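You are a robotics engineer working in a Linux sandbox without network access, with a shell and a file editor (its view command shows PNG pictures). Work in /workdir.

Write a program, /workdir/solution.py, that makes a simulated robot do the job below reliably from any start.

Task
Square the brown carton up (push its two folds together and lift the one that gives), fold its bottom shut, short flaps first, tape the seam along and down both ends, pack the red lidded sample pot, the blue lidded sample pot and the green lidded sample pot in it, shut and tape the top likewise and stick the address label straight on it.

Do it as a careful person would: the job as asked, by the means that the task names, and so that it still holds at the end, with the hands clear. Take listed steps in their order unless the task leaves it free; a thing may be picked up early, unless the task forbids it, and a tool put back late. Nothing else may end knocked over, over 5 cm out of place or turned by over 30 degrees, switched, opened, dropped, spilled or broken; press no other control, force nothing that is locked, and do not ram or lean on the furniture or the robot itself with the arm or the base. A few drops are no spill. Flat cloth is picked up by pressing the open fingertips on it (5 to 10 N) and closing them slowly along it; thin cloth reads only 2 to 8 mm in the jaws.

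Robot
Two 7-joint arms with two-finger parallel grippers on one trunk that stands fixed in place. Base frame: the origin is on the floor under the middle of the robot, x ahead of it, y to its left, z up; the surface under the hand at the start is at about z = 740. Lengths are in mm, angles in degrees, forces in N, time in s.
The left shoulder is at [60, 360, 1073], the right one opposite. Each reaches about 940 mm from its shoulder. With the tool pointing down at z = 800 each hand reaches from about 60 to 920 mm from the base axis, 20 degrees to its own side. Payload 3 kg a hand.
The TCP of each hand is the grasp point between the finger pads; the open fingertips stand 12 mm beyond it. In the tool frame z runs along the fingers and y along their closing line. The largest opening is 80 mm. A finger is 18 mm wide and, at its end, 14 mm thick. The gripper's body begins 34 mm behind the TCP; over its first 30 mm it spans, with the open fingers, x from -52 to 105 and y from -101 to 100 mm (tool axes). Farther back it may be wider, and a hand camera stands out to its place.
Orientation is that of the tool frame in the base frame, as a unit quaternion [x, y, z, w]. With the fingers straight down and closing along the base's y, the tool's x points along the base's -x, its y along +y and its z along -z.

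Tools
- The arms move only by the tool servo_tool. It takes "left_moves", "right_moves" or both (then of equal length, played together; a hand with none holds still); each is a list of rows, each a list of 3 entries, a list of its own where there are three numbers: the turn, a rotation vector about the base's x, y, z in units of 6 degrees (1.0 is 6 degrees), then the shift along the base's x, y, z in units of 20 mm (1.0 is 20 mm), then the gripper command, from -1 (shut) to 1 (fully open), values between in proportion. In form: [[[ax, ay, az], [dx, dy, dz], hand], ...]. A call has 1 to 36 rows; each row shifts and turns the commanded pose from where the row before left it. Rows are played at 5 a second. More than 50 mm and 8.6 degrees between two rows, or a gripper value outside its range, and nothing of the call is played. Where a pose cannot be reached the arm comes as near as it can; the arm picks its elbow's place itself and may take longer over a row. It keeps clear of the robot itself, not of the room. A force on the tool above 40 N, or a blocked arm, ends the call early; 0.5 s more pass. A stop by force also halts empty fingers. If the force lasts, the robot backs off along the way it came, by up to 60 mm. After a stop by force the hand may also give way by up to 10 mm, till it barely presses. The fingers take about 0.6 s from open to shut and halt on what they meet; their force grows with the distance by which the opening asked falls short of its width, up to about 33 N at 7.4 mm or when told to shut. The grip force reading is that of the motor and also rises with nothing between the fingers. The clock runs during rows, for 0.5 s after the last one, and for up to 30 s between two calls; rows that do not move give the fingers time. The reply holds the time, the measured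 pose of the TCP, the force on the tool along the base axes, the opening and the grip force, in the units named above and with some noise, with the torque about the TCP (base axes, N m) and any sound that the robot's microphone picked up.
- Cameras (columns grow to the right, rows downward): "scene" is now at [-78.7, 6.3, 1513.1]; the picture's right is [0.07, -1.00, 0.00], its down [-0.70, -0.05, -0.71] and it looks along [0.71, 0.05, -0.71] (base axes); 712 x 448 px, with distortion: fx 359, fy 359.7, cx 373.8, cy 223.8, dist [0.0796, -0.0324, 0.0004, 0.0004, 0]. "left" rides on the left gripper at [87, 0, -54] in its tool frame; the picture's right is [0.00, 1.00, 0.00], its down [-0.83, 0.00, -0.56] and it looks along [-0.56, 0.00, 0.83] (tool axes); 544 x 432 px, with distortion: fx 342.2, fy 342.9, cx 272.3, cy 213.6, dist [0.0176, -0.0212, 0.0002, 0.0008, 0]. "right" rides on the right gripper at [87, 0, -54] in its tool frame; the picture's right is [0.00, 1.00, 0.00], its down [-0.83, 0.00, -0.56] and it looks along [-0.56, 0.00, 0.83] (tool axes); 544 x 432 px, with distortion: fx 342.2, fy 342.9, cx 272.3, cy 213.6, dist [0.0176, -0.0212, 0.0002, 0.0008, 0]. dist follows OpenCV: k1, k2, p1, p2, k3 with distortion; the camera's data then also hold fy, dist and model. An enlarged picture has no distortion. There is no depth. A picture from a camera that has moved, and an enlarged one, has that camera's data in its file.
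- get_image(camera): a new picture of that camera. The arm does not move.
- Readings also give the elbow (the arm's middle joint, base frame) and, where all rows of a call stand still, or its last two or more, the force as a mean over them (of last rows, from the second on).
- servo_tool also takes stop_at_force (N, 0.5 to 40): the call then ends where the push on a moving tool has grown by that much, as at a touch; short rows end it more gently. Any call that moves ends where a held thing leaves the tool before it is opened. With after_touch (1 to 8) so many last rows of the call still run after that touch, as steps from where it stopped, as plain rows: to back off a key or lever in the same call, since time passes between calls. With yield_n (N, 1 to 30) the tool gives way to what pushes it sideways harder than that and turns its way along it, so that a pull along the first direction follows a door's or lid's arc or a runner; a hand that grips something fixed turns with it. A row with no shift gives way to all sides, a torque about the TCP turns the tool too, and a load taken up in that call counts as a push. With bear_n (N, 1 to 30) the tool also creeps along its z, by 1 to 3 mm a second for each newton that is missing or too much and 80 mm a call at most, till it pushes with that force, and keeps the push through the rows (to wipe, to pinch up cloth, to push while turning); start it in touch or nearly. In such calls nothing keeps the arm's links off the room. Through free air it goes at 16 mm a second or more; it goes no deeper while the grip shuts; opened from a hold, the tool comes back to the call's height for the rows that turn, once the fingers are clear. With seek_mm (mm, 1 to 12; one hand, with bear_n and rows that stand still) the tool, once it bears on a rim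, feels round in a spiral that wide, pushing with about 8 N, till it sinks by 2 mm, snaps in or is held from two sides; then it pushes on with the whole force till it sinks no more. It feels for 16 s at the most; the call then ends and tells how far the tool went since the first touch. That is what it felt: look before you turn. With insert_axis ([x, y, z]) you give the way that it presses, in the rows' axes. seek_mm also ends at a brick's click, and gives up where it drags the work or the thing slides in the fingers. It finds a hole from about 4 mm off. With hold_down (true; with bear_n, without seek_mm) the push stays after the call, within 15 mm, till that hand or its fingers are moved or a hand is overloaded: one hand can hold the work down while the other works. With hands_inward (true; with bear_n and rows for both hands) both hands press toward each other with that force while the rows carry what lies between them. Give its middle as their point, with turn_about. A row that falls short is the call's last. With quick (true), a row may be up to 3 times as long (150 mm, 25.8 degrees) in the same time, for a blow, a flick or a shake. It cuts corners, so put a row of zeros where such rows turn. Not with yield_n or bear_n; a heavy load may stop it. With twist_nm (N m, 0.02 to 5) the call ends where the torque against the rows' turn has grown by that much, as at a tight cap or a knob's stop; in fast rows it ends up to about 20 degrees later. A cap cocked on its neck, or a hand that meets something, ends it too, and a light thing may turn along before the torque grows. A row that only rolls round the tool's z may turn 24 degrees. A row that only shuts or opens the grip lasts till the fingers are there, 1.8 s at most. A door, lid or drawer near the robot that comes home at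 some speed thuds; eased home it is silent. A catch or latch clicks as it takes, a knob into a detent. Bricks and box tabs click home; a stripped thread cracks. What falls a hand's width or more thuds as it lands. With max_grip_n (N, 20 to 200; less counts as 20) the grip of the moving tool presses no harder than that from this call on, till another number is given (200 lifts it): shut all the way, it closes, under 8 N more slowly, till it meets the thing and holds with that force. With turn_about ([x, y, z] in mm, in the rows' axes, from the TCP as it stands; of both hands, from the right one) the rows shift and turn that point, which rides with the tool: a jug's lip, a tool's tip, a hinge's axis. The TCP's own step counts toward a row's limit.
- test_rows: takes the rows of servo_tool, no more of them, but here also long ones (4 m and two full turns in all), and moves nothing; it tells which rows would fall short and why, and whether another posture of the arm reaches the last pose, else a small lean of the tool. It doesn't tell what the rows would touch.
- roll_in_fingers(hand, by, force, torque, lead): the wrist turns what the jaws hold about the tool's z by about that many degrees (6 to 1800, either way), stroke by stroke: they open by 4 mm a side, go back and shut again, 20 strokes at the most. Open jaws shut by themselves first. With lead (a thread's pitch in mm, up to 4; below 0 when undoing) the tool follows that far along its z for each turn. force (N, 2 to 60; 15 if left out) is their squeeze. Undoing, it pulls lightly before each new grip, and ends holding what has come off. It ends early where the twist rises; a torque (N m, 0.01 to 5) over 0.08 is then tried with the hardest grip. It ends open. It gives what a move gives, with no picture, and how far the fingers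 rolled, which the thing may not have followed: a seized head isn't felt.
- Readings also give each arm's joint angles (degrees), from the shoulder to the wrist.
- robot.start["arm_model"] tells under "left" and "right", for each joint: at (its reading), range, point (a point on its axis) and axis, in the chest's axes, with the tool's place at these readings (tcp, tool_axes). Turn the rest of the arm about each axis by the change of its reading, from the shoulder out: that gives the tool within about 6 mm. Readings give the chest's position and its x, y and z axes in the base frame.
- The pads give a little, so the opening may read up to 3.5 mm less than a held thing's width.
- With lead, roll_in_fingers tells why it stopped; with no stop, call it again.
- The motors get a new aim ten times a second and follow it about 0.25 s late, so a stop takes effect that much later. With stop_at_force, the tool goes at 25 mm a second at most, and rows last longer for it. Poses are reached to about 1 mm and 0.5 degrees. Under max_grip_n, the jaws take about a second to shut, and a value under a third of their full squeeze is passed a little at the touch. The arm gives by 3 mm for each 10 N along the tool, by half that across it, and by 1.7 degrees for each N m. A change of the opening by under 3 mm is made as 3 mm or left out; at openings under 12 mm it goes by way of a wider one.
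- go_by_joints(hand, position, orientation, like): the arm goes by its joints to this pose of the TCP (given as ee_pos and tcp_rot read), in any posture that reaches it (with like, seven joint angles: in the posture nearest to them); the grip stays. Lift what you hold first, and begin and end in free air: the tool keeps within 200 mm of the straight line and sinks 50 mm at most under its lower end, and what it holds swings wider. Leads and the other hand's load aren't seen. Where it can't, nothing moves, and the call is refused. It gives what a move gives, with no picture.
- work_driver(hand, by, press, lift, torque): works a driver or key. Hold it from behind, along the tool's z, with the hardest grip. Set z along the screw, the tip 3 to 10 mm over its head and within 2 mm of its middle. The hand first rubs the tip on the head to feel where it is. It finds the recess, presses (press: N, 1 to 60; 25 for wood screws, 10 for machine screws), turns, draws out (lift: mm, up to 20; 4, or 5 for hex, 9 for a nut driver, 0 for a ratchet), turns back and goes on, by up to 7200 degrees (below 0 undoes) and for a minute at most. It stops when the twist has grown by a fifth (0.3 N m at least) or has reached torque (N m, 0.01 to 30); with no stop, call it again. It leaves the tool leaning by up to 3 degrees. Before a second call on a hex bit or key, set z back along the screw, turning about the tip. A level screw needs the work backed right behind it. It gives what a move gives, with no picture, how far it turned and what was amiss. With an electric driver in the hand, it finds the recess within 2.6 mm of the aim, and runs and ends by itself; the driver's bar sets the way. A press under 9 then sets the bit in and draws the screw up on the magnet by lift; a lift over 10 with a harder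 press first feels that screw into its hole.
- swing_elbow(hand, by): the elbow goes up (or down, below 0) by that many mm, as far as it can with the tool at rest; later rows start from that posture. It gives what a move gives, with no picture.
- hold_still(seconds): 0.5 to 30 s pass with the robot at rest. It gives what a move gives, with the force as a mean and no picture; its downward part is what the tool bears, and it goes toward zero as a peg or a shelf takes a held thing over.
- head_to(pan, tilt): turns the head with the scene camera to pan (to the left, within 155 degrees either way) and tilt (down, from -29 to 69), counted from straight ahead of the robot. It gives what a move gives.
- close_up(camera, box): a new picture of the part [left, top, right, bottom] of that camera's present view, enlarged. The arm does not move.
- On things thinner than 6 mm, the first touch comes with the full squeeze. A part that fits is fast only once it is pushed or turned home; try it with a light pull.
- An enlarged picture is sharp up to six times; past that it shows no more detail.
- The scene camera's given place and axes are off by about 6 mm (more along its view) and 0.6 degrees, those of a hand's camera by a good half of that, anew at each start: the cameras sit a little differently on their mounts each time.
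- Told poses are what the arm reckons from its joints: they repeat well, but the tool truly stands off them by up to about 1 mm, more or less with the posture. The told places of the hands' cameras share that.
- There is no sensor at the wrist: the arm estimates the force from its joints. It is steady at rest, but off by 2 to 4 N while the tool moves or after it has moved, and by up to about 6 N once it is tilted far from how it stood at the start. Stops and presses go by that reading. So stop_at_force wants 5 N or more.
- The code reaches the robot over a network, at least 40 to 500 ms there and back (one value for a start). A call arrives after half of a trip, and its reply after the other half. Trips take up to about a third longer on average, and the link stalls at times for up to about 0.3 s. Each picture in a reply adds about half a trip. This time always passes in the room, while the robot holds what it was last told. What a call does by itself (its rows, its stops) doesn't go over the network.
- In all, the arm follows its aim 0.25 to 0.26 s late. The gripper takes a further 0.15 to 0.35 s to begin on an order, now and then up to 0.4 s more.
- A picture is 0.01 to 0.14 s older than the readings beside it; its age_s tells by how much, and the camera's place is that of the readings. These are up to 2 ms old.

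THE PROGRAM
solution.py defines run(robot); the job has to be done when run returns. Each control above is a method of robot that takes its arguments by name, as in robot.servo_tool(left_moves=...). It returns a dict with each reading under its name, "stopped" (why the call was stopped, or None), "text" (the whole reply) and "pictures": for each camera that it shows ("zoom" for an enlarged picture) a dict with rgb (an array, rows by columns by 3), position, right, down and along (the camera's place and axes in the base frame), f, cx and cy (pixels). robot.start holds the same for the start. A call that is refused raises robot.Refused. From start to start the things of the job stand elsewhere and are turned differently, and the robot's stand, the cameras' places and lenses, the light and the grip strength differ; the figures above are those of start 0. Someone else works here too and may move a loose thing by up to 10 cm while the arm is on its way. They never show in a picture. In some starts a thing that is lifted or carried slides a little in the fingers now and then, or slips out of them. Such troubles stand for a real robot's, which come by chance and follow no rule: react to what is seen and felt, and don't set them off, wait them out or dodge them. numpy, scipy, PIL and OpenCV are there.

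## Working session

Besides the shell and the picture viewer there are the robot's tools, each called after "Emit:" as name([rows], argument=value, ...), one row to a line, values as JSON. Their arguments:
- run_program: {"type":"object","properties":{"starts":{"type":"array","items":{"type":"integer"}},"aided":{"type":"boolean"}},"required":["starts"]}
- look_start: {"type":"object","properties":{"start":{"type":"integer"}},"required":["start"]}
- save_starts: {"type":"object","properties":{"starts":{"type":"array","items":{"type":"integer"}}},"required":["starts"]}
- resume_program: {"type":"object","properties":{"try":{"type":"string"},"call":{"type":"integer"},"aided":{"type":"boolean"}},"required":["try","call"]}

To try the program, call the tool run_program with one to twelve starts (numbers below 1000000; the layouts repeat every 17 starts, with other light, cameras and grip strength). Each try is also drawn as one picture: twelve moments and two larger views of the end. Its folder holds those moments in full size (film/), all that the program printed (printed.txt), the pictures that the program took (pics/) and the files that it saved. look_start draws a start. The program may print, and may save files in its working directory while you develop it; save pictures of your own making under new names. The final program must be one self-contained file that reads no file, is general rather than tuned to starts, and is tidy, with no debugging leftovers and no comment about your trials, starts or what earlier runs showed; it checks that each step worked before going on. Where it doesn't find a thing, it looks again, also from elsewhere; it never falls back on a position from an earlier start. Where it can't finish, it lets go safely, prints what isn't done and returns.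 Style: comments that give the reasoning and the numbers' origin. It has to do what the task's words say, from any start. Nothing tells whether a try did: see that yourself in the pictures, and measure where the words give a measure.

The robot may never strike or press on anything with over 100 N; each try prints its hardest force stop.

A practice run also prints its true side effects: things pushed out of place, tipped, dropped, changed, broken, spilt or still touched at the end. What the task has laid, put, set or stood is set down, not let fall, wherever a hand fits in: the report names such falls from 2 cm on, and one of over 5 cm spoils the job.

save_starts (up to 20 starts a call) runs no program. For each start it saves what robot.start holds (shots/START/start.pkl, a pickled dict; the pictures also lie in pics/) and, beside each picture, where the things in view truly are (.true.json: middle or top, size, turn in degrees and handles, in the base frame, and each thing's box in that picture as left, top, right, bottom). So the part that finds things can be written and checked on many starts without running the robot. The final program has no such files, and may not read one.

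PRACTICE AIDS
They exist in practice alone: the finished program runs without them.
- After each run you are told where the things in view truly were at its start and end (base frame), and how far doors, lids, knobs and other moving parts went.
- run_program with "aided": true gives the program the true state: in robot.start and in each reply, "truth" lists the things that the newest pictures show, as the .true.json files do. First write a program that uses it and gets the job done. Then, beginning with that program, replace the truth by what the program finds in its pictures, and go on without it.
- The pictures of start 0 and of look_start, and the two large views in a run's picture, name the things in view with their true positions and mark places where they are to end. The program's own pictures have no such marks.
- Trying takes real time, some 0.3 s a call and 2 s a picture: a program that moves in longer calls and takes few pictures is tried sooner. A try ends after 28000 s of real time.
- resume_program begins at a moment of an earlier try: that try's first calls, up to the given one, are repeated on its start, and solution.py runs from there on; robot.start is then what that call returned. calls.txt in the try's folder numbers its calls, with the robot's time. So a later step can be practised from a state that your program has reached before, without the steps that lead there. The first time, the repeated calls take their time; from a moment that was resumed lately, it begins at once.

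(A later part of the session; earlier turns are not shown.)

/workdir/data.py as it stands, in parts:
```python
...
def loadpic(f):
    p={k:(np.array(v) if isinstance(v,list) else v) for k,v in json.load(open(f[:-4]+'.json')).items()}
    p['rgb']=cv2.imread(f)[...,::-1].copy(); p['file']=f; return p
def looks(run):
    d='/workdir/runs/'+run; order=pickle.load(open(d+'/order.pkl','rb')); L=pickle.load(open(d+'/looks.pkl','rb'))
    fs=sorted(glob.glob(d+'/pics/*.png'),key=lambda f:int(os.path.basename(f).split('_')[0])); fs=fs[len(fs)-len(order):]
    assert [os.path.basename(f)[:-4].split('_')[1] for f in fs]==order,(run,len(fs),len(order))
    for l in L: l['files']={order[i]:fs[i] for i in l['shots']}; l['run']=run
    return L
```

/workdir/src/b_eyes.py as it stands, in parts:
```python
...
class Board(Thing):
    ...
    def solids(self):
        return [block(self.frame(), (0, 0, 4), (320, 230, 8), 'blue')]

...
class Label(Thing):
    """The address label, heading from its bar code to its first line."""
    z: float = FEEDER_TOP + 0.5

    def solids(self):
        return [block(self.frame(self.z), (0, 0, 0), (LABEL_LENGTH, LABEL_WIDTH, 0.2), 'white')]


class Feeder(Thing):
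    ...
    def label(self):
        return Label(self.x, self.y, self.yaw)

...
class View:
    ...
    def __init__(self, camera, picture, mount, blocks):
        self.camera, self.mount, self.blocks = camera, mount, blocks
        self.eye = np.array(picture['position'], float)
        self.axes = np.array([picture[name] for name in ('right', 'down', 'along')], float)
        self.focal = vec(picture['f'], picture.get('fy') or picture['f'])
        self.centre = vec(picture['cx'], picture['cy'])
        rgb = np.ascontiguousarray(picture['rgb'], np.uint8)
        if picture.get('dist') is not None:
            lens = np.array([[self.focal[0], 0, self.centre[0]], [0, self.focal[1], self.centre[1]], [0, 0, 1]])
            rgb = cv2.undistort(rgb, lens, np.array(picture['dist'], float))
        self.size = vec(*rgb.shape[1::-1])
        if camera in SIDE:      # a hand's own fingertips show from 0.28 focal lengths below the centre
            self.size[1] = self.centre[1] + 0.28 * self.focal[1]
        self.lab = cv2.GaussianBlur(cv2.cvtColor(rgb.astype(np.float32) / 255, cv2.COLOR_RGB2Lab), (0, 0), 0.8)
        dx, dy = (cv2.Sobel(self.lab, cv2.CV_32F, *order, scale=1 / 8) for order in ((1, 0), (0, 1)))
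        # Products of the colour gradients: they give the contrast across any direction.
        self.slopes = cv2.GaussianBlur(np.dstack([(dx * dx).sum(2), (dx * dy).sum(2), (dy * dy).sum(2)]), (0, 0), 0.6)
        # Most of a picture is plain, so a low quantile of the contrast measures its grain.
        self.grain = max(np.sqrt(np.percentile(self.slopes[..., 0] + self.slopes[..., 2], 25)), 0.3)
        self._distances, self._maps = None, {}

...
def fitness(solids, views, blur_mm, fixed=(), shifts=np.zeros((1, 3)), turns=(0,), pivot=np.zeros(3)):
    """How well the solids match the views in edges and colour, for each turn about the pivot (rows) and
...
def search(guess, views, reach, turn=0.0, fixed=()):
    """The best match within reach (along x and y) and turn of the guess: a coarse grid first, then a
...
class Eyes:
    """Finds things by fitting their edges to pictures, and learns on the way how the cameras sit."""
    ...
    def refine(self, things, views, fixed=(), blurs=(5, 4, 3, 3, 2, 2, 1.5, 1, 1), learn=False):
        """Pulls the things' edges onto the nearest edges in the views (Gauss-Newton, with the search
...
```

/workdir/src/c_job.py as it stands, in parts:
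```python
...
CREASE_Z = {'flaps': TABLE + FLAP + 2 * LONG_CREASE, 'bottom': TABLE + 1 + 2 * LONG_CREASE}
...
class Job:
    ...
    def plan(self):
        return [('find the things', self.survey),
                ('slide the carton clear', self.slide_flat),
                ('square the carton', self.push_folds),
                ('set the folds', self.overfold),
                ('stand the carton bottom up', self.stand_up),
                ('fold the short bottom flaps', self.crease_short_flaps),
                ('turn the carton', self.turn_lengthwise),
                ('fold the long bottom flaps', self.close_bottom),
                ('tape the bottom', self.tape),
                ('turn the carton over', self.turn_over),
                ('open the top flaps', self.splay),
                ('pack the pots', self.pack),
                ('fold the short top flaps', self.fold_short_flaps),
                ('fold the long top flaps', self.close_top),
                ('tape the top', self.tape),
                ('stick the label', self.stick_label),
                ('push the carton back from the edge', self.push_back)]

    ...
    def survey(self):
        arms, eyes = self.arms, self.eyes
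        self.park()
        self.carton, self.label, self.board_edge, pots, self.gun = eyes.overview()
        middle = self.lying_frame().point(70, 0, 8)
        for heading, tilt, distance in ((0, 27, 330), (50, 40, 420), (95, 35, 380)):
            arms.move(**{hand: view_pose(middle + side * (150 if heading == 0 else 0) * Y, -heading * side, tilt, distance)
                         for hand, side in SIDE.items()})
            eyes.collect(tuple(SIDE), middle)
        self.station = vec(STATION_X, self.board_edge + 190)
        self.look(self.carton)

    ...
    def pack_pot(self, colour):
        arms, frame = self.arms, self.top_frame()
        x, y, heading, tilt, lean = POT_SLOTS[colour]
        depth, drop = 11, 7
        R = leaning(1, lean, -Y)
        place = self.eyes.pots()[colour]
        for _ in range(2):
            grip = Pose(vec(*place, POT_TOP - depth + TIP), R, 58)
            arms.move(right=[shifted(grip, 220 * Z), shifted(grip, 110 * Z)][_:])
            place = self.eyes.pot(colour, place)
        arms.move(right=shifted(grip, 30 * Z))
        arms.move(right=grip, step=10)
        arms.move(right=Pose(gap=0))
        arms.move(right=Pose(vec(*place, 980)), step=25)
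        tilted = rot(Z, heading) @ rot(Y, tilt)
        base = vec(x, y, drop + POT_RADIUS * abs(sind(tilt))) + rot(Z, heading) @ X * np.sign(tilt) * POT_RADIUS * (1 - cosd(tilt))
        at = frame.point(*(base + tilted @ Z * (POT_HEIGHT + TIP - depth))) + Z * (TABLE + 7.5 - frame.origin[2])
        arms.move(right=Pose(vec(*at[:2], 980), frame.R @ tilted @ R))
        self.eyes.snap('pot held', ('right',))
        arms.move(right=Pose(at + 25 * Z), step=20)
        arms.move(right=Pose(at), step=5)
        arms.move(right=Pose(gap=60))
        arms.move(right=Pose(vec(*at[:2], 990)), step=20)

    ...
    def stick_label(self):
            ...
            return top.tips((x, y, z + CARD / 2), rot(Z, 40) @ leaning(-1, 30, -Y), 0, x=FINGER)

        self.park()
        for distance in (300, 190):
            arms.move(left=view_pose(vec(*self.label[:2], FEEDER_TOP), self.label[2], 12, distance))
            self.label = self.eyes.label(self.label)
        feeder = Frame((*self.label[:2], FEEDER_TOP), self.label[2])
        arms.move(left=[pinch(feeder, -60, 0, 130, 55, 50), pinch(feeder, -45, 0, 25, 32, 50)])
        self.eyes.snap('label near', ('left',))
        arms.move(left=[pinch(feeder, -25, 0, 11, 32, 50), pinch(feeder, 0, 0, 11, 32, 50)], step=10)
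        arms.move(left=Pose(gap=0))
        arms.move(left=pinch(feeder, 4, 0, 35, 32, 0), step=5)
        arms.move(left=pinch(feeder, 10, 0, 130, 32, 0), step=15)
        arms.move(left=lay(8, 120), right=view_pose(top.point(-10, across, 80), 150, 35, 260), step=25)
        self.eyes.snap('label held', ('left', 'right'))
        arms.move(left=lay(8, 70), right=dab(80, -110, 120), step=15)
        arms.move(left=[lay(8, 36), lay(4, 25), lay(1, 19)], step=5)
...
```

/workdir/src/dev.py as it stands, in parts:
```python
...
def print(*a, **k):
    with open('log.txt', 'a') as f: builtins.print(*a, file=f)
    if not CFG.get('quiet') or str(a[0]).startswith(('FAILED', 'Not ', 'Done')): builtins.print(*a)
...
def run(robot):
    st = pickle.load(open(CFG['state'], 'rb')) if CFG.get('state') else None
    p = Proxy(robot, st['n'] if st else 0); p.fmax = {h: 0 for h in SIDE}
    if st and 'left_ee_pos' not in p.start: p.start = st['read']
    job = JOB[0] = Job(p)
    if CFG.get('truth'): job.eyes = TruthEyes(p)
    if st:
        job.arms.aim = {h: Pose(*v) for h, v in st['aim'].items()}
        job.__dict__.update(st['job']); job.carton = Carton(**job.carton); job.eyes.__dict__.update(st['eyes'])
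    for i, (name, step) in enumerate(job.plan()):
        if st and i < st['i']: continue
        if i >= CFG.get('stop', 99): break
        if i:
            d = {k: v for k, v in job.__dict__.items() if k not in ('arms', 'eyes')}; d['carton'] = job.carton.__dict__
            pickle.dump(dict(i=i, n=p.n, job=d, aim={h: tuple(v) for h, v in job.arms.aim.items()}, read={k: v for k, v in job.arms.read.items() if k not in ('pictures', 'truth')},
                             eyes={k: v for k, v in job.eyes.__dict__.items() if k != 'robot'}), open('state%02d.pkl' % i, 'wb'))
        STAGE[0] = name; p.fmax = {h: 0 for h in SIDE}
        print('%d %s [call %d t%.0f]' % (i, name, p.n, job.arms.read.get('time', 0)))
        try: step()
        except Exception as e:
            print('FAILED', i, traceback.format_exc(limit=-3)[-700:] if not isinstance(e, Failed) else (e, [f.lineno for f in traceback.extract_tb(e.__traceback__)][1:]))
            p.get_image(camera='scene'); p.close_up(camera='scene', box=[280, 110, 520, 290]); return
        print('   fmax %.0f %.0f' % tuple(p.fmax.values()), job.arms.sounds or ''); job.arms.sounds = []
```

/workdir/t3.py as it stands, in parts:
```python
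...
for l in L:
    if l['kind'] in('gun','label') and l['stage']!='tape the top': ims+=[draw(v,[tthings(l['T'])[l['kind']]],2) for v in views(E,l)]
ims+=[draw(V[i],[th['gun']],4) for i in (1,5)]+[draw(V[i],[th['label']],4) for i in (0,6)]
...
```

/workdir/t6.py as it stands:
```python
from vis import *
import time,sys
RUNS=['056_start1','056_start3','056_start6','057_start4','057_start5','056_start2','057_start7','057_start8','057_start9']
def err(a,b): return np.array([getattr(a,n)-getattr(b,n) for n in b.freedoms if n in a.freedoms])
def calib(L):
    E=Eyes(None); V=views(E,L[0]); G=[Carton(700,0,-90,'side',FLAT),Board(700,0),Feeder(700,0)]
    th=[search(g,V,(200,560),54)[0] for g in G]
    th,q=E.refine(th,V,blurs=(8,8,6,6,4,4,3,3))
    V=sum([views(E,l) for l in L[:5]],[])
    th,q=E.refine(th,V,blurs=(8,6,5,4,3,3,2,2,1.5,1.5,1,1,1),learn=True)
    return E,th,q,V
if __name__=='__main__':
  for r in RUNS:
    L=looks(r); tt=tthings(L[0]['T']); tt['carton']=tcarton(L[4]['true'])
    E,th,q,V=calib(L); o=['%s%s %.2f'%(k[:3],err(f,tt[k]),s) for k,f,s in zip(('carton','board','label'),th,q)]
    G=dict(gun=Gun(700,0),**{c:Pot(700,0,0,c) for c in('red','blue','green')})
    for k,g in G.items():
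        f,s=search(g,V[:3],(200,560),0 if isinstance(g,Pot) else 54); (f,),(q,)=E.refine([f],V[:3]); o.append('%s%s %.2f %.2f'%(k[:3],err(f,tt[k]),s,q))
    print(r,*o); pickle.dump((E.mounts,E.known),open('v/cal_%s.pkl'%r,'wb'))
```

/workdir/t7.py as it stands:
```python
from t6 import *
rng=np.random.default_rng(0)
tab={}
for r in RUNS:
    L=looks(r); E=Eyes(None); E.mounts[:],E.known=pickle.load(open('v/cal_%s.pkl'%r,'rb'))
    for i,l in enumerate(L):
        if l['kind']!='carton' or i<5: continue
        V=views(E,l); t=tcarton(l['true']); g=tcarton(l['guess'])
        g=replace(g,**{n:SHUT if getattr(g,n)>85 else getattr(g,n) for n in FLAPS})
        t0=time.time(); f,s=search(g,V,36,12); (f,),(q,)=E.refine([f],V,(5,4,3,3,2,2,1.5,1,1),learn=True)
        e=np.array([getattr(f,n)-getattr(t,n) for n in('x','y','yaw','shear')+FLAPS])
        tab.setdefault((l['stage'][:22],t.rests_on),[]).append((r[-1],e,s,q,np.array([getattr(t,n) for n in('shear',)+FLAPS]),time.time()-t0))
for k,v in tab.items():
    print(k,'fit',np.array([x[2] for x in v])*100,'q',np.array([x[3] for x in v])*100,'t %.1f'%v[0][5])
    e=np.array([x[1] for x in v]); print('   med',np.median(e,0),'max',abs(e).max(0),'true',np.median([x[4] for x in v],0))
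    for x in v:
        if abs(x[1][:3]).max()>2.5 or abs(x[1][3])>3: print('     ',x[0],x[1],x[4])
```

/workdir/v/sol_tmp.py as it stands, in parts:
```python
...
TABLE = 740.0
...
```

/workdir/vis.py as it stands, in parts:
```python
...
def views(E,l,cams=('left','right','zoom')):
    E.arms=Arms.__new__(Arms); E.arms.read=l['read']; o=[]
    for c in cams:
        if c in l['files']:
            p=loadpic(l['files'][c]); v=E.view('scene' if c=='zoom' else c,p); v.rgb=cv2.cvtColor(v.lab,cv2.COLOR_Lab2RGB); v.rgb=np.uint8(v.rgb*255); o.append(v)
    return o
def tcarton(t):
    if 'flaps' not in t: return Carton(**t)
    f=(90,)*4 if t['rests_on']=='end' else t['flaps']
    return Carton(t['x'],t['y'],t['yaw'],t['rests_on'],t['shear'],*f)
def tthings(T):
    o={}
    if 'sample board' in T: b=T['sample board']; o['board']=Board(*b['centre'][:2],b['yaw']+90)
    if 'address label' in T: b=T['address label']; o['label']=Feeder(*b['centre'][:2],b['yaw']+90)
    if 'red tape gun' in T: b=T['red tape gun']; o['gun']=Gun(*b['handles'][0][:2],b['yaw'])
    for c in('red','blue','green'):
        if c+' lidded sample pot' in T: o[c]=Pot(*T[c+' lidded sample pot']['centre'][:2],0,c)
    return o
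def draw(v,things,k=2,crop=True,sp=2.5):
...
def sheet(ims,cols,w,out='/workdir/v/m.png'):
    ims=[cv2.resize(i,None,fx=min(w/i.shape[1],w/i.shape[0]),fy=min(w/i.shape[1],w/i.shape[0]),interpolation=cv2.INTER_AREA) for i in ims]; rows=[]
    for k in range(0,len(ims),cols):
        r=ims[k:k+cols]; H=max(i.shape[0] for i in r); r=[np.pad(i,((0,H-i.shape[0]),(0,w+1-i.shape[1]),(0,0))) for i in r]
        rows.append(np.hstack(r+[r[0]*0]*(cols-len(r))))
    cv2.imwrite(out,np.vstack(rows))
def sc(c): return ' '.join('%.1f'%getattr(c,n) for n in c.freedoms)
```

View /workdir/v/m.png

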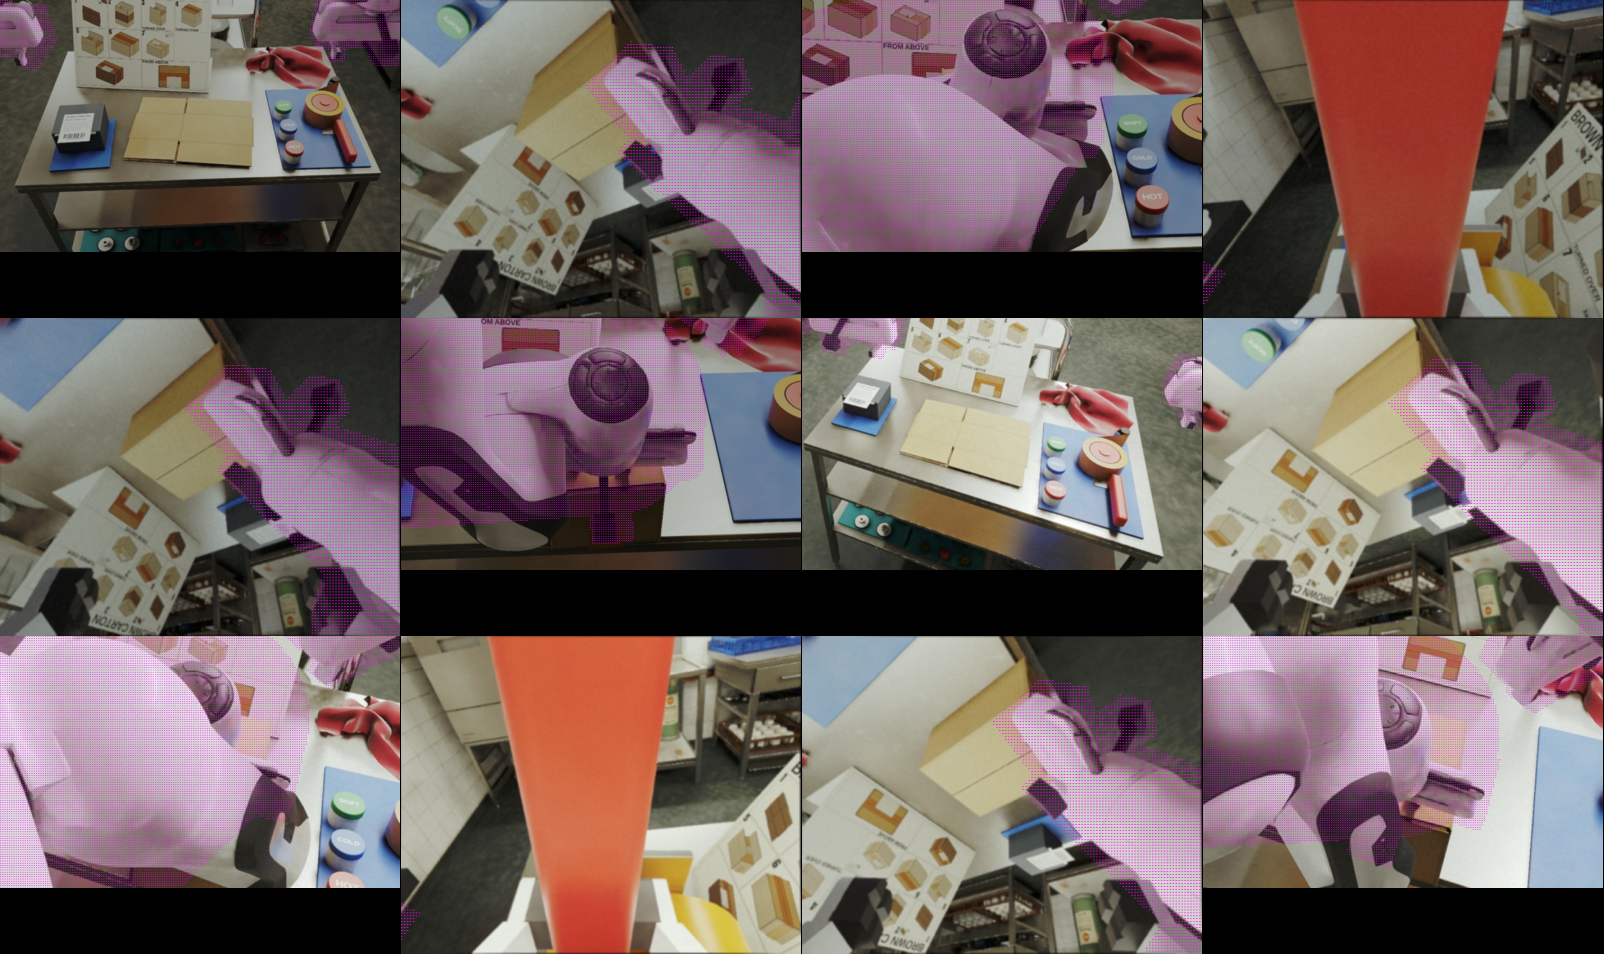

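```bash
cd /workdir; python3 t6.py | cut -c1-250; sed -i 's/V,(5,4,3,3,2,2,1.5,1,1),learn=True/V,learn=True/' t7.py; python3 t7.py | grep -A3 "fold the long"; cat > t9.py <<'E'
from t6 import *
tab={}
def rec(k,f,t,s,q): tab.setdefault(k,[]).append((err(f,t) if t else np.zeros(2),s,q))
for r in RUNS:
    L=looks(r); E=Eyes(None); E.mounts[:],E.known=pickle.load(open('v/cal_%s.pkl'%r,'rb')); T={}; lastc=None; packed=[]
    for i,l in enumerate(L):
        T.update(l['T']); th=tthings(T); k=l['kind']
        if k=='carton':
            c=lastc=tcarton(l['true'])
            if 4<i<12 and r!='057_start8': E.refine([c],views(E,l),learn=True)
        def go(name,g,t,reach,turn,fixed=(),V=None):
            V=V or views(E,l); f,s=search(g,V,reach,turn,fixed); (f,),(q,)=E.refine([f],V,fixed); rec(name,f,t,s,q)
        if k=='gun': go('gun',th['gun'],th['gun'],36,12); go('nogun',replace(th['gun'],y=th['gun'].y+190),None,100,30)
        if k=='label': go('feeder',th['label'],th['label'],36,12); go('label',th['label'].label(),th['label'],36,12)
        if k=='label near': go('feeder near',th['label'],th['label'],36,12)
        if k=='pots':
            for col in('red','blue','green'):
                inn=col in packed
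                go('nopot' if inn else 'pots',Pot(680,-250,0,col),None if inn else th[col],200,0,th['gun'].solids()+lastc.solids())
        if k=='pot':
            col=l['colour']; go('pot',th[col],th[col],120,0,th['gun'].solids())
            for p in packed: go('nopot near',replace(th[col],colour=p),None,120,0,th['gun'].solids())
        if k=='pot held': packed.append(col)
        if k=='carton' and l['stage'].startswith('pack'):
            for col in('red','blue','green'): go('packed',Pot(c.x,c.y,0,col,TABLE+7.5),replace(th[col],foot=TABLE+7.5),90,0,c.solids())
        if k=='carton' and l['stage'].startswith('stick'):
            t=th['label']; go('stuck',Label(c.x,c.y,c.yaw,CREASE_Z['bottom']+2.5),t,60,30)
        if k=='carton' and l['stage'].startswith('tape the top'): go('not stuck',Label(c.x,c.y,c.yaw,CREASE_Z['bottom']+2.5),None,60,30)
for k,v in tab.items():
    e=np.array([x[0] for x in v]); print(k,len(v),'med',np.median(e,0),'max',abs(e).max(0),'fit',np.percentile([x[1]*100 for x in v],[0,10,50,90,100]),'q',np.percentile([x[2]*100 for x in v],[0,10,50,90,100]))
E
python3 t9.py
```

```text
056_start1 car[-0.4  0.6 -0.2] 0.37 boa[-1.  -0.2  0.1] 0.69 lab[-0.2  1.9  0.4] 0.65 gun[-1.1  0.1  0. ] 0.59 0.76 red[-1.6 -0.6] 0.66 0.68 blu[-1.1 -0.5] 0.59 0.68 gre[-1.4 -0.6] 0.72 0.70
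056_start3 car[-0.3  2.   0.1] 0.38 boa[-1.1 -0.6 -0.1] 0.67 lab[-0.5  1.8 -0.4] 0.64 gun[-0.2 -1.7 -0.3] 0.45 0.71 red[-0.8 -1.6] 0.59 0.68 blu[-0.5 -0.5] 0.62 0.64 gre[-0.8 -0.9] 0.69 0.70
056_start6 car[ 0.4 -1.1 -0.1] 0.38 boa[-0.7 -0.4  0.4] 0.67 lab[0.6 0.2 0.1] 0.63 gun[-0.4 -0.7  0.3] 0.63 0.69 red[-0.4 -0.5] 0.62 0.67 blu[-0.7 -0.6] 0.54 0.66 gre[-0.9 -1.2] 0.71 0.70
057_start4 car[ 0.1 -0.5 -0.3] 0.36 boa[-1.8 -0.1 -0.1] 0.66 lab[ 0.2 -0.6 -0.2] 0.63 gun[-1.8 -0.5  0. ] 0.56 0.65 red[-0.8  0.5] 0.55 0.71 blu[-1.  -0.3] 0.61 0.63 gre[-1.2 -0.1] 0.66 0.66
057_start5 car[ 0.5 -0.2 -0.2] 0.40 boa[-0.9 -0.5  0.2] 0.64 lab[-0.3  0.1 -0.4] 0.63 gun[-1.  -0.4  0.1] 0.63 0.71 red[-1.2 -0.9] 0.61 0.69 blu[-1.2 -0.4] 0.63 0.67 gre[-0.3 -0.5] 0.70 0.70
056_start2 car[-0.8  0.4  0.2] 0.40 boa[-0.2  1.2  0.2] 0.68 lab[-0.4  1.2  0.3] 0.66 gun[0.1 0.7 0. ] 0.64 0.77 red[-0.3  0.2] 0.68 0.70 blu[-0.6  0.4] 0.61 0.67 gre[-1.2  0.4] 0.73 0.70
057_start7 car[ 0.  -1.4 -0.3] 0.36 boa[-1.3 -0.4  0.4] 0.69 lab[ 0.2 -0.5 -0.3] 0.66 gun[-1.7  0.6 -0.6] 0.66 0.71 red[-1.3  0.4] 0.71 0.74 blu[-1.7  0.7] 0.54 0.69 gre[-1.8 -0.3] 0.70 0.70
057_start8 car[ 0.7 -0.9 -0.3] 0.38 boa[-1.3 -0.2  0.3] 0.67 lab[ 0.3 -0.3  0.1] 0.63 gun[-1.4 -0.1  0.1] 0.57 0.71 red[-1.2 -1.2] 0.62 0.68 blu[-1.3 -1. ] 0.60 0.67 gre[-1.6 -1.2] 0.71 0.71
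057_start9 car[0.1 1.2 0.1] 0.38 boa[ 0.6  0.4 -0.3] 0.66 lab[ 0.1  1.2 -0.3] 0.60 gun[ 0.8  1.3 -0.4] 0.64 0.68 red[ 0.  -0.3] 0.60 0.65 blu[0.8 0.3] 0.66 0.68 gre[0.5 0.4] 0.72 0.69
('fold the long bottom f', 'flaps') fit [48.  34.6 46.1 35.9 41.2 45.5 37.2] q [45.4 36.8 40.  45.4 40.8 49.9 48. ] t 0.6
   med [-1.1 -0.1  0.3  0.4 -0.1 -0.6 -0.3 -0.3] max [10.   1.3  0.7  8.8  1.5  1.9  0.4  0.4] true [91.5 90.1 90.6 90.3 90.3]
      6 [10.  -0.1  0.6 -8.8 -0.1 -0.6 -0.3 -0.3] [91.8 90.1 90.6 90.3 90.3]
('tape the bottom', 'flaps') fit [72.5 63.2 70.7 76.3 67.4 72.3] q [38.4 34.7 37.3 41.5 37.9 37.4] t 0.8
--
('fold the long top flap', 'bottom') fit [55.4 48.3 57.3 51.2 41.3] q [58.8 48.  60.2 56.2 46.3] t 0.6
   med [-2.4 -0.2  0.2  0.7  0.   0.  -0.3 -0.3] max [  5.3   1.5   0.4   3.5   0.3   0.3   0.3 153.5] true [88.5 90.  90.  90.3 90.3]
      1 [-5.3  0.5  0.2  3.5  0.   0.  -0.3 -0.3] [88.9 90.  90.  90.3 90.3]
      3 [-3.  -0.2  0.4  1.   0.   0.  -0.3 -0.3] [89.7 90.  90.  90.3 90.3]
gun 24 med [-0.4  0.2 -0.2] max [1.7 3.  1.5] fit [65.7 70.5 75.6 79.8 82.1] q [70.7 78.5 82.3 84.1 87.1]
nogun 24 med [0. 0.] max [0. 0.] fit [26.5 27.6 41.7 45.5 47. ] q [48.6 50.  53.1 54.4 54.9]
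pots 35 med [-1.8 -0.3] max [27.6 11.2] fit [ 45.   76.9  98.  102.9 108.1] q [ 0.  20.2 78.4 83.6 85.5]
pot 34 med [-1.3 -1.8] max [126. 126.] fit [  0.    0.   93.4  99.9 102. ] q [ 0.   0.  56.4 65.3 68.4]
nopot 16 med [0. 0.] max [0. 0.] fit [ 49.9  54.1  63.  108.  108.6] q [ 0.   0.  79.6 83.3 85.5]
nopot near 32 med [0. 0.] max [0. 0.] fit [ 0.   0.  54.9 60.6 63.7] q [ 0.   0.   8.4 70.4 72.1]
packed 15 med [-0.2  0.9] max [2.  2.7] fit [ 83.3  85.6  91.5  98.6 101.8] q [57.2 60.9 66.8 69.3 72.5]
not stuck 5 med [0. 0.] max [0. 0.] fit [33.2 33.8 35.8 40.7 41.9] q [31.1 31.4 33.3 38.8 42.3]
feeder 10 med [ 0.4  0.8 -0.4] max [0.8 2.4 0.7] fit [ 93.4  96.3 102.7 109.8 110.2] q [54.8 64.4 73.5 76.7 78.1]
label 10 med [ 0.4  0.8 -0.3] max [0.7 2.5 0.6] fit [100.7 101.2 106.9 108.2 109.5] q [76.9 85.  88.  92.4 94.1]
feeder near 5 med [  8.9 -32.6 -16.8] max [51.4 48.  18. ] fit [ 0.   0.   1.9  7.7 11.2] q [ 0.   0.   6.6 22.6 26.2]
stuck 5 med [-54.6   0.1   0.6] max [60.6 31.9  7.7] fit [ 49.4  69.2  99.1 104.5 104.8] q [23.5 43.7 77.8 79.5 80.4]
```

```bash
cd /workdir; cat > t2.py <<'E'
from t6 import *
ims=[]
for r in ('056_start1','057_start4','057_start9'):
  L=looks(r); E=Eyes(None); E.mounts[:],E.known=pickle.load(open('v/cal_%s.pkl'%r,'rb')); T={}
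  for i,l in enumerate(L):
    T.update(l['T']); th=tthings(T)
    if l['kind']=='label near': print(l['T'].get('address label'),l['read']['left_ee_pos'],loadpic(l['files']['left'])['position']); ims.append(draw(views(E,l)[0],[th['label']],2,False))
    if l['kind']=='carton' and l['stage'].startswith('stick'): print(l['T'].get('address label'),l['true']); ims.append(draw(views(E,l)[2],[replace(th['label'].label(),z=855)],2,False))
    if l['kind']=='pot':
        print(r,l['colour'],sc(th[l['colour']]),l['read']['right_ee_pos'],l['colour']+' lidded sample pot' in l['T'])
        if r[-1]=='9':ims.append(draw(views(E,l)[0],[th[l['colour']]],2,False))
sheet(ims,4,400)
E
python3 t2.py
```

```text
056_start1 red 594.0 -214.0 [592.5, -212.0, 902.7] True
056_start1 red 635.0 -26.0 [592.5, -212.2, 902.7] True
056_start1 blue 673.0 -222.0 [671.4, -220.0, 902.8] True
056_start1 blue 646.0 21.0 [671.5, -220.2, 902.5] True
056_start1 green 752.0 -230.0 [750.3, -227.9, 902.3] True
056_start1 green 559.0 4.0 [750.3, -228.1, 902.5] True
{'name': 'address label', 'centre': [598.0, 33.0, 944.0], 'size': [76.0, 100.0, 0.0], 'yaw': -89.0, 'tilt': 52, 'foot_top_z': [905.0, 983.0]} [598.6, 298.5, 854.3] [542.4 380.4 881.6]
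{'name': 'address label', 'centre': [654.0, 34.0, 855.0], 'size': [76.0, 100.0, 0.0], 'yaw': -89.0, 'tilt': 0, 'foot_top_z': [855.0, 855.0]} {'rests_on': 'bottom', 'x': np.float64(603.75), 'y': np.float64(2.75), 'yaw': np.float64(1.4109408203827343), 'shear': np.float64(88.58905917961727), 'flaps': (89.9, 89.9, 90.3, 90.3)}
057_start4 red 577.0 -132.0 [574.8, -132.8, 904.2] True
057_start4 red 635.0 51.0 [574.6, -132.6, 904.2] True
057_start4 blue 657.0 -130.0 [654.7, -130.5, 903.2] True
057_start4 blue 645.0 99.0 [654.7, -130.4, 903.3] True
057_start4 green 737.0 -129.0 [735.4, -129.4, 903.8] True
057_start4 green 560.0 83.0 [735.3, -129.3, 903.8] True
{'name': 'address label', 'centre': [597.0, 115.0, 942.0], 'size': [76.0, 100.0, 0.0], 'yaw': -88.0, 'tilt': 52, 'foot_top_z': [903.0, 981.0]} [595.8, 437.1, 856.5] [550.5 523.2 883.5]
{'name': 'address label', 'centre': [654.0, 116.0, 855.0], 'size': [76.0, 100.0, 0.0], 'yaw': -89.0, 'tilt': 0, 'foot_top_z': [855.0, 855.0]} {'rests_on': 'bottom', 'x': np.float64(604.0), 'y': np.float64(85.75), 'yaw': np.float64(2.2457425658950854), 'shear': np.float64(88.55554476421196), 'flaps': (89.9, 89.9, 90.3, 90.2)}
057_start9 red 574.0 -223.0 [573.6, -223.5, 902.2] True
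057_start9 red 634.0 -38.0 [573.3, -223.3, 902.5] True
057_start9 blue 654.0 -218.0 [653.6, -218.4, 901.9] True
057_start9 blue 654.0 -218.0 [653.4, -218.5, 902.2] True
```

View /workdir/v/m.png

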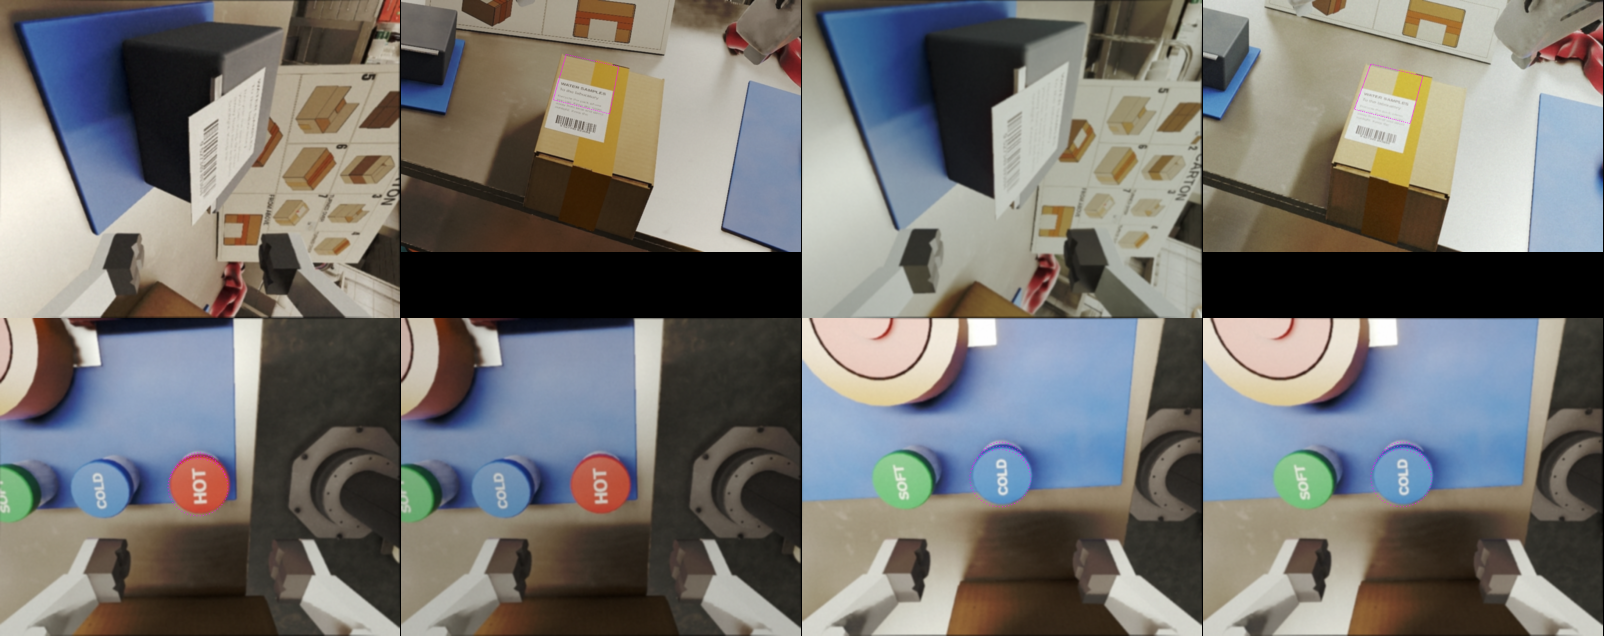

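```bash
cd /workdir; cat > t9.py <<'E'
from t6 import *
tab={}
for r in RUNS:
    L=looks(r); E=Eyes(None); E.mounts[:],E.known=pickle.load(open('v/cal_%s.pkl'%r,'rb')); T={}; lastc=None; packed=[]; th=tthings(L[0]['T'])
    for i,l in enumerate(L):
        k=l['kind']
        def go(name,g,t,reach,turn,fixed=(),V=None):
            V=V or views(E,l); f,s=search(g,V,reach,turn,fixed); (f,),(q,)=E.refine([f],V,fixed)
            b=max(fitness(f.solids(),[v],3,fixed)[0,0] for v in V)
            tab.setdefault(name,[]).append((err(f,t)[:3] if t else np.zeros(2),b,q))
        if k=='carton':
            c=lastc=tcarton(l['true'])
            if 4<i<12 and r!='057_start8': E.refine([c],views(E,l),learn=True)
            if r!='057_start8':
                go('carton '+l['stage'][:20],replace(c,**{n:SHUT for n in FLAPS if getattr(c,n)>85}),c,12,6)
                if r in RUNS[:2]:
                  for alt in (replace(c,shear=FLAT if c.shear>20 else 35),replace(c,shear=35 if c.shear>60 else 80)) if c.rests_on=='side' else (replace(c,rests_on='flaps' if c.rests_on=='bottom' else 'bottom'),replace(c,yaw=c.yaw+90)): go('wrong carton',alt,None,60,12)
        if r=='057_start8' and i>0: continue
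        if k=='overview':
            for n in('board','label','gun','red','blue','green'): go('over '+n,th[n],th[n],36,12)
        if k=='gun' and 'bottom' in l['stage']: go('gun',th['gun'],th['gun'],36,12); go('nogun',replace(th['gun'],y=th['gun'].y+190),None,100,30)
        if k=='label': go('feeder',th['label'],th['label'],36,12); go('label',th['label'].label(),th['label'],36,12)
        if k=='label near': go('feeder near',th['label'],th['label'],36,12); go('label near',th['label'].label(),th['label'],36,12)
        if k=='pots':
            for col in('red','blue','green'):
                inn=col in packed
                go('nopot' if inn else 'pots',Pot(680,-250,0,col),None if inn else th[col],(200,130),0,tthings(l['T'])['gun'].solids()+lastc.solids())
        if k=='pot':
            col=l['colour']; go('pot',th[col],th[col],120,0,th['gun'].solids())
            for p in packed: go('nopot near',replace(th[col],colour=p),None,120,0,th['gun'].solids())
        if k=='pot held': packed.append(col)
        if k=='carton' and l['stage'].startswith('pack'):
            for col in('red','blue','green'): go('packed',Pot(c.x,c.y,0,col,TABLE+7.5),None,90,0,c.solids())
        if k=='carton' and l['stage'].startswith('open the top'):
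            for col in('red','blue','green'): go('not packed',Pot(c.x,c.y,0,col,TABLE+7.5),None,90,0,c.solids())
        if k=='carton' and l['stage'].startswith('push'):
            go('stuck',Label(c.x,c.y,c.yaw,CREASE_Z['bottom']+2.5),tthings(l['T'])['label'],60,30)
        if k=='carton' and l['stage'].startswith('tape the top'): go('not stuck',Label(c.x,c.y,c.yaw,CREASE_Z['bottom']+2.5),None,60,30)
for k,v in tab.items():
    e=np.array([x[0] for x in v]); print(k,len(v),'med',np.median(e,0),'max',abs(e).max(0),'best',np.percentile([x[1]*100 for x in v],[0,10,50,90,100]).round(),'q',np.percentile([x[2]*100 for x in v],[0,50,100]).round())
E
python3 t9.py
```

```text
over board 9 med [-0.8 -0.4  0.2] max [1.5 1.5 0.3] best [86. 88. 91. 94. 94.] q [66. 69. 70.]
over label 9 med [-0.1  0.7 -0.3] max [0.6 2.2 0.6] best [103. 104. 105. 107. 109.] q [64. 69. 71.]
over gun 9 med [-1.  -0.1  0. ] max [1.8 1.7 0.6] best [ 94.  98. 101. 103. 103.] q [65. 71. 77.]
over red 9 med [-0.8 -0.5] max [1.6 1.6] best [101. 103. 106. 110. 111.] q [65. 68. 74.]
over blue 9 med [-1.  -0.4] max [1.7 1. ] best [101. 103. 107. 108. 108.] q [63. 67. 69.]
over green 9 med [-1.2 -0.5] max [1.8 1.2] best [110. 114. 116. 116. 117.] q [66. 70. 71.]
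carton find the things 8 med [-0.2 -0.6 -0. ] max [0.7 2.  0.2] best [ 78.  88.  97.  99. 101.] q [38. 43. 45.]
wrong carton 72 med [0. 0.] max [0. 0.] best [27. 40. 49. 58. 66.] q [ 7. 17. 35.]
carton slide the carton cle 8 med [-0.2 -0.1 -0.1] max [0.9 1.5 0.3] best [ 79.  82.  98. 104. 105.] q [39. 43. 47.]
carton square the carton 7 med [-0.4 -0.2 -0.1] max [0.8 1.5 0.4] best [ 83.  86.  97.  99. 100.] q [38. 41. 43.]
carton set the folds 7 med [-0.6  0.1 -0.1] max [0.9 1.6 0.3] best [84. 84. 87. 88. 89.] q [44. 47. 49.]
carton stand the carton bot 7 med [ 0.4 -0.2 -0.1] max [0.6 1.  0.3] best [60. 66. 71. 78. 79.] q [34. 36. 38.]
carton fold the short botto 7 med [0.1 0.1 0.2] max [1.  1.  0.2] best [58. 61. 71. 76. 76.] q [35. 37. 38.]
carton turn the carton 7 med [-0.1 -0.5  0. ] max [0.7 1.3 0.2] best [79. 82. 89. 90. 91.] q [39. 41. 43.]
carton fold the long bottom 7 med [-1.1 -0.2  0.3] max [2.  1.3 0.7] best [68. 70. 75. 78. 80.] q [37. 45. 50.]
gun 14 med [ 0.1  0.2 -0.2] max [1.1 2.1 0.6] best [66. 68. 73. 78. 80.] q [77. 82. 87.]
nogun 14 med [0. 0.] max [0. 0.] best [37. 38. 44. 47. 48.] q [49. 53. 55.]
carton tape the bottom 6 med [-0.4  0.3 -0.1] max [0.8 0.6 0.2] best [71. 76. 82. 84. 84.] q [35. 38. 42.]
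carton turn the carton over 12 med [-0.2  0.9  0.1] max [0.8 3.8 0.5] best [77. 82. 89. 96. 98.] q [38. 41. 43.]
carton open the top flaps 6 med [-0.3  0.4 -0.1] max [0.6 1.  0.4] best [88. 91. 95. 96. 96.] q [47. 52. 53.]
not packed 18 med [0. 0.] max [0. 0.] best [38. 43. 58. 66. 70.] q [ 3.  9. 12.]
pots 35 med [-1.8 -0.3] max [3.4 3.7] best [ 67.  77.  98. 102. 107.] q [ 0. 78. 85.]
pot 34 med [-0.9 -0.2] max [1.4 2.5] best [100. 102. 107. 109. 111.] q [55. 64. 70.]
nopot 16 med [0. 0.] max [0. 0.] best [50. 56. 66. 69. 70.] q [ 0.  0. 85.]
nopot near 32 med [0. 0.] max [0. 0.] best [54. 66. 68. 71. 71.] q [10. 60. 72.]
carton pack the pots 5 med [-0.3  0.3 -0.1] max [0.6 0.7 0.3] best [86. 86. 88. 93. 93.] q [47. 50. 51.]
packed 15 med [0. 0.] max [0. 0.] best [100. 102. 104. 108. 110.] q [57. 67. 72.]
carton fold the short top f 5 med [-0.5  0.2 -0.2] max [0.6 0.8 0.2] best [81. 82. 85. 89. 90.] q [45. 50. 51.]
carton fold the long top fl 5 med [-2.4 -0.2  0.2] max [5.3 1.5 0.4] best [62. 67. 77. 81. 82.] q [49. 56. 60.]
carton tape the top 5 med [-0.9  0.   0. ] max [1.  0.7 0.3] best [84. 84. 86. 93. 97.] q [41. 44. 53.]
not stuck 5 med [0. 0.] max [0. 0.] best [37. 37. 47. 51. 53.] q [31. 33. 42.]
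feeder 10 med [ 0.4  0.8 -0.4] max [0.8 2.4 0.7] best [ 97.  97. 104. 111. 111.] q [55. 74. 78.]
label 10 med [ 0.4  0.8 -0.3] max [0.7 2.5 0.6] best [103. 104. 106. 108. 109.] q [77. 88. 94.]
feeder near 5 med [-0.5  2.9 -0.2] max [1.7 4.  0.9] best [88. 88. 90. 93. 94.] q [52. 55. 59.]
label near 5 med [-2.9  3.1 -0.9] max [3.2 4.2 1. ] best [91. 94. 99. 99. 99.] q [72. 76. 82.]
carton stick the label 5 med [-0.7 -0.3 -0.1] max [0.9 0.6 0.1] best [79. 79. 83. 89. 93.] q [41. 44. 51.]
carton push the carton back 5 med [-0.4 -0.  -0. ] max [0.5 0.7 0.2] best [83. 83. 85. 91. 95.] q [42. 45. 55.]
stuck 5 med [-0.4  0.2 -0.2] max [2.  0.9 0.7] best [ 94.  99. 106. 108. 108.] q [43. 78. 81.]
```

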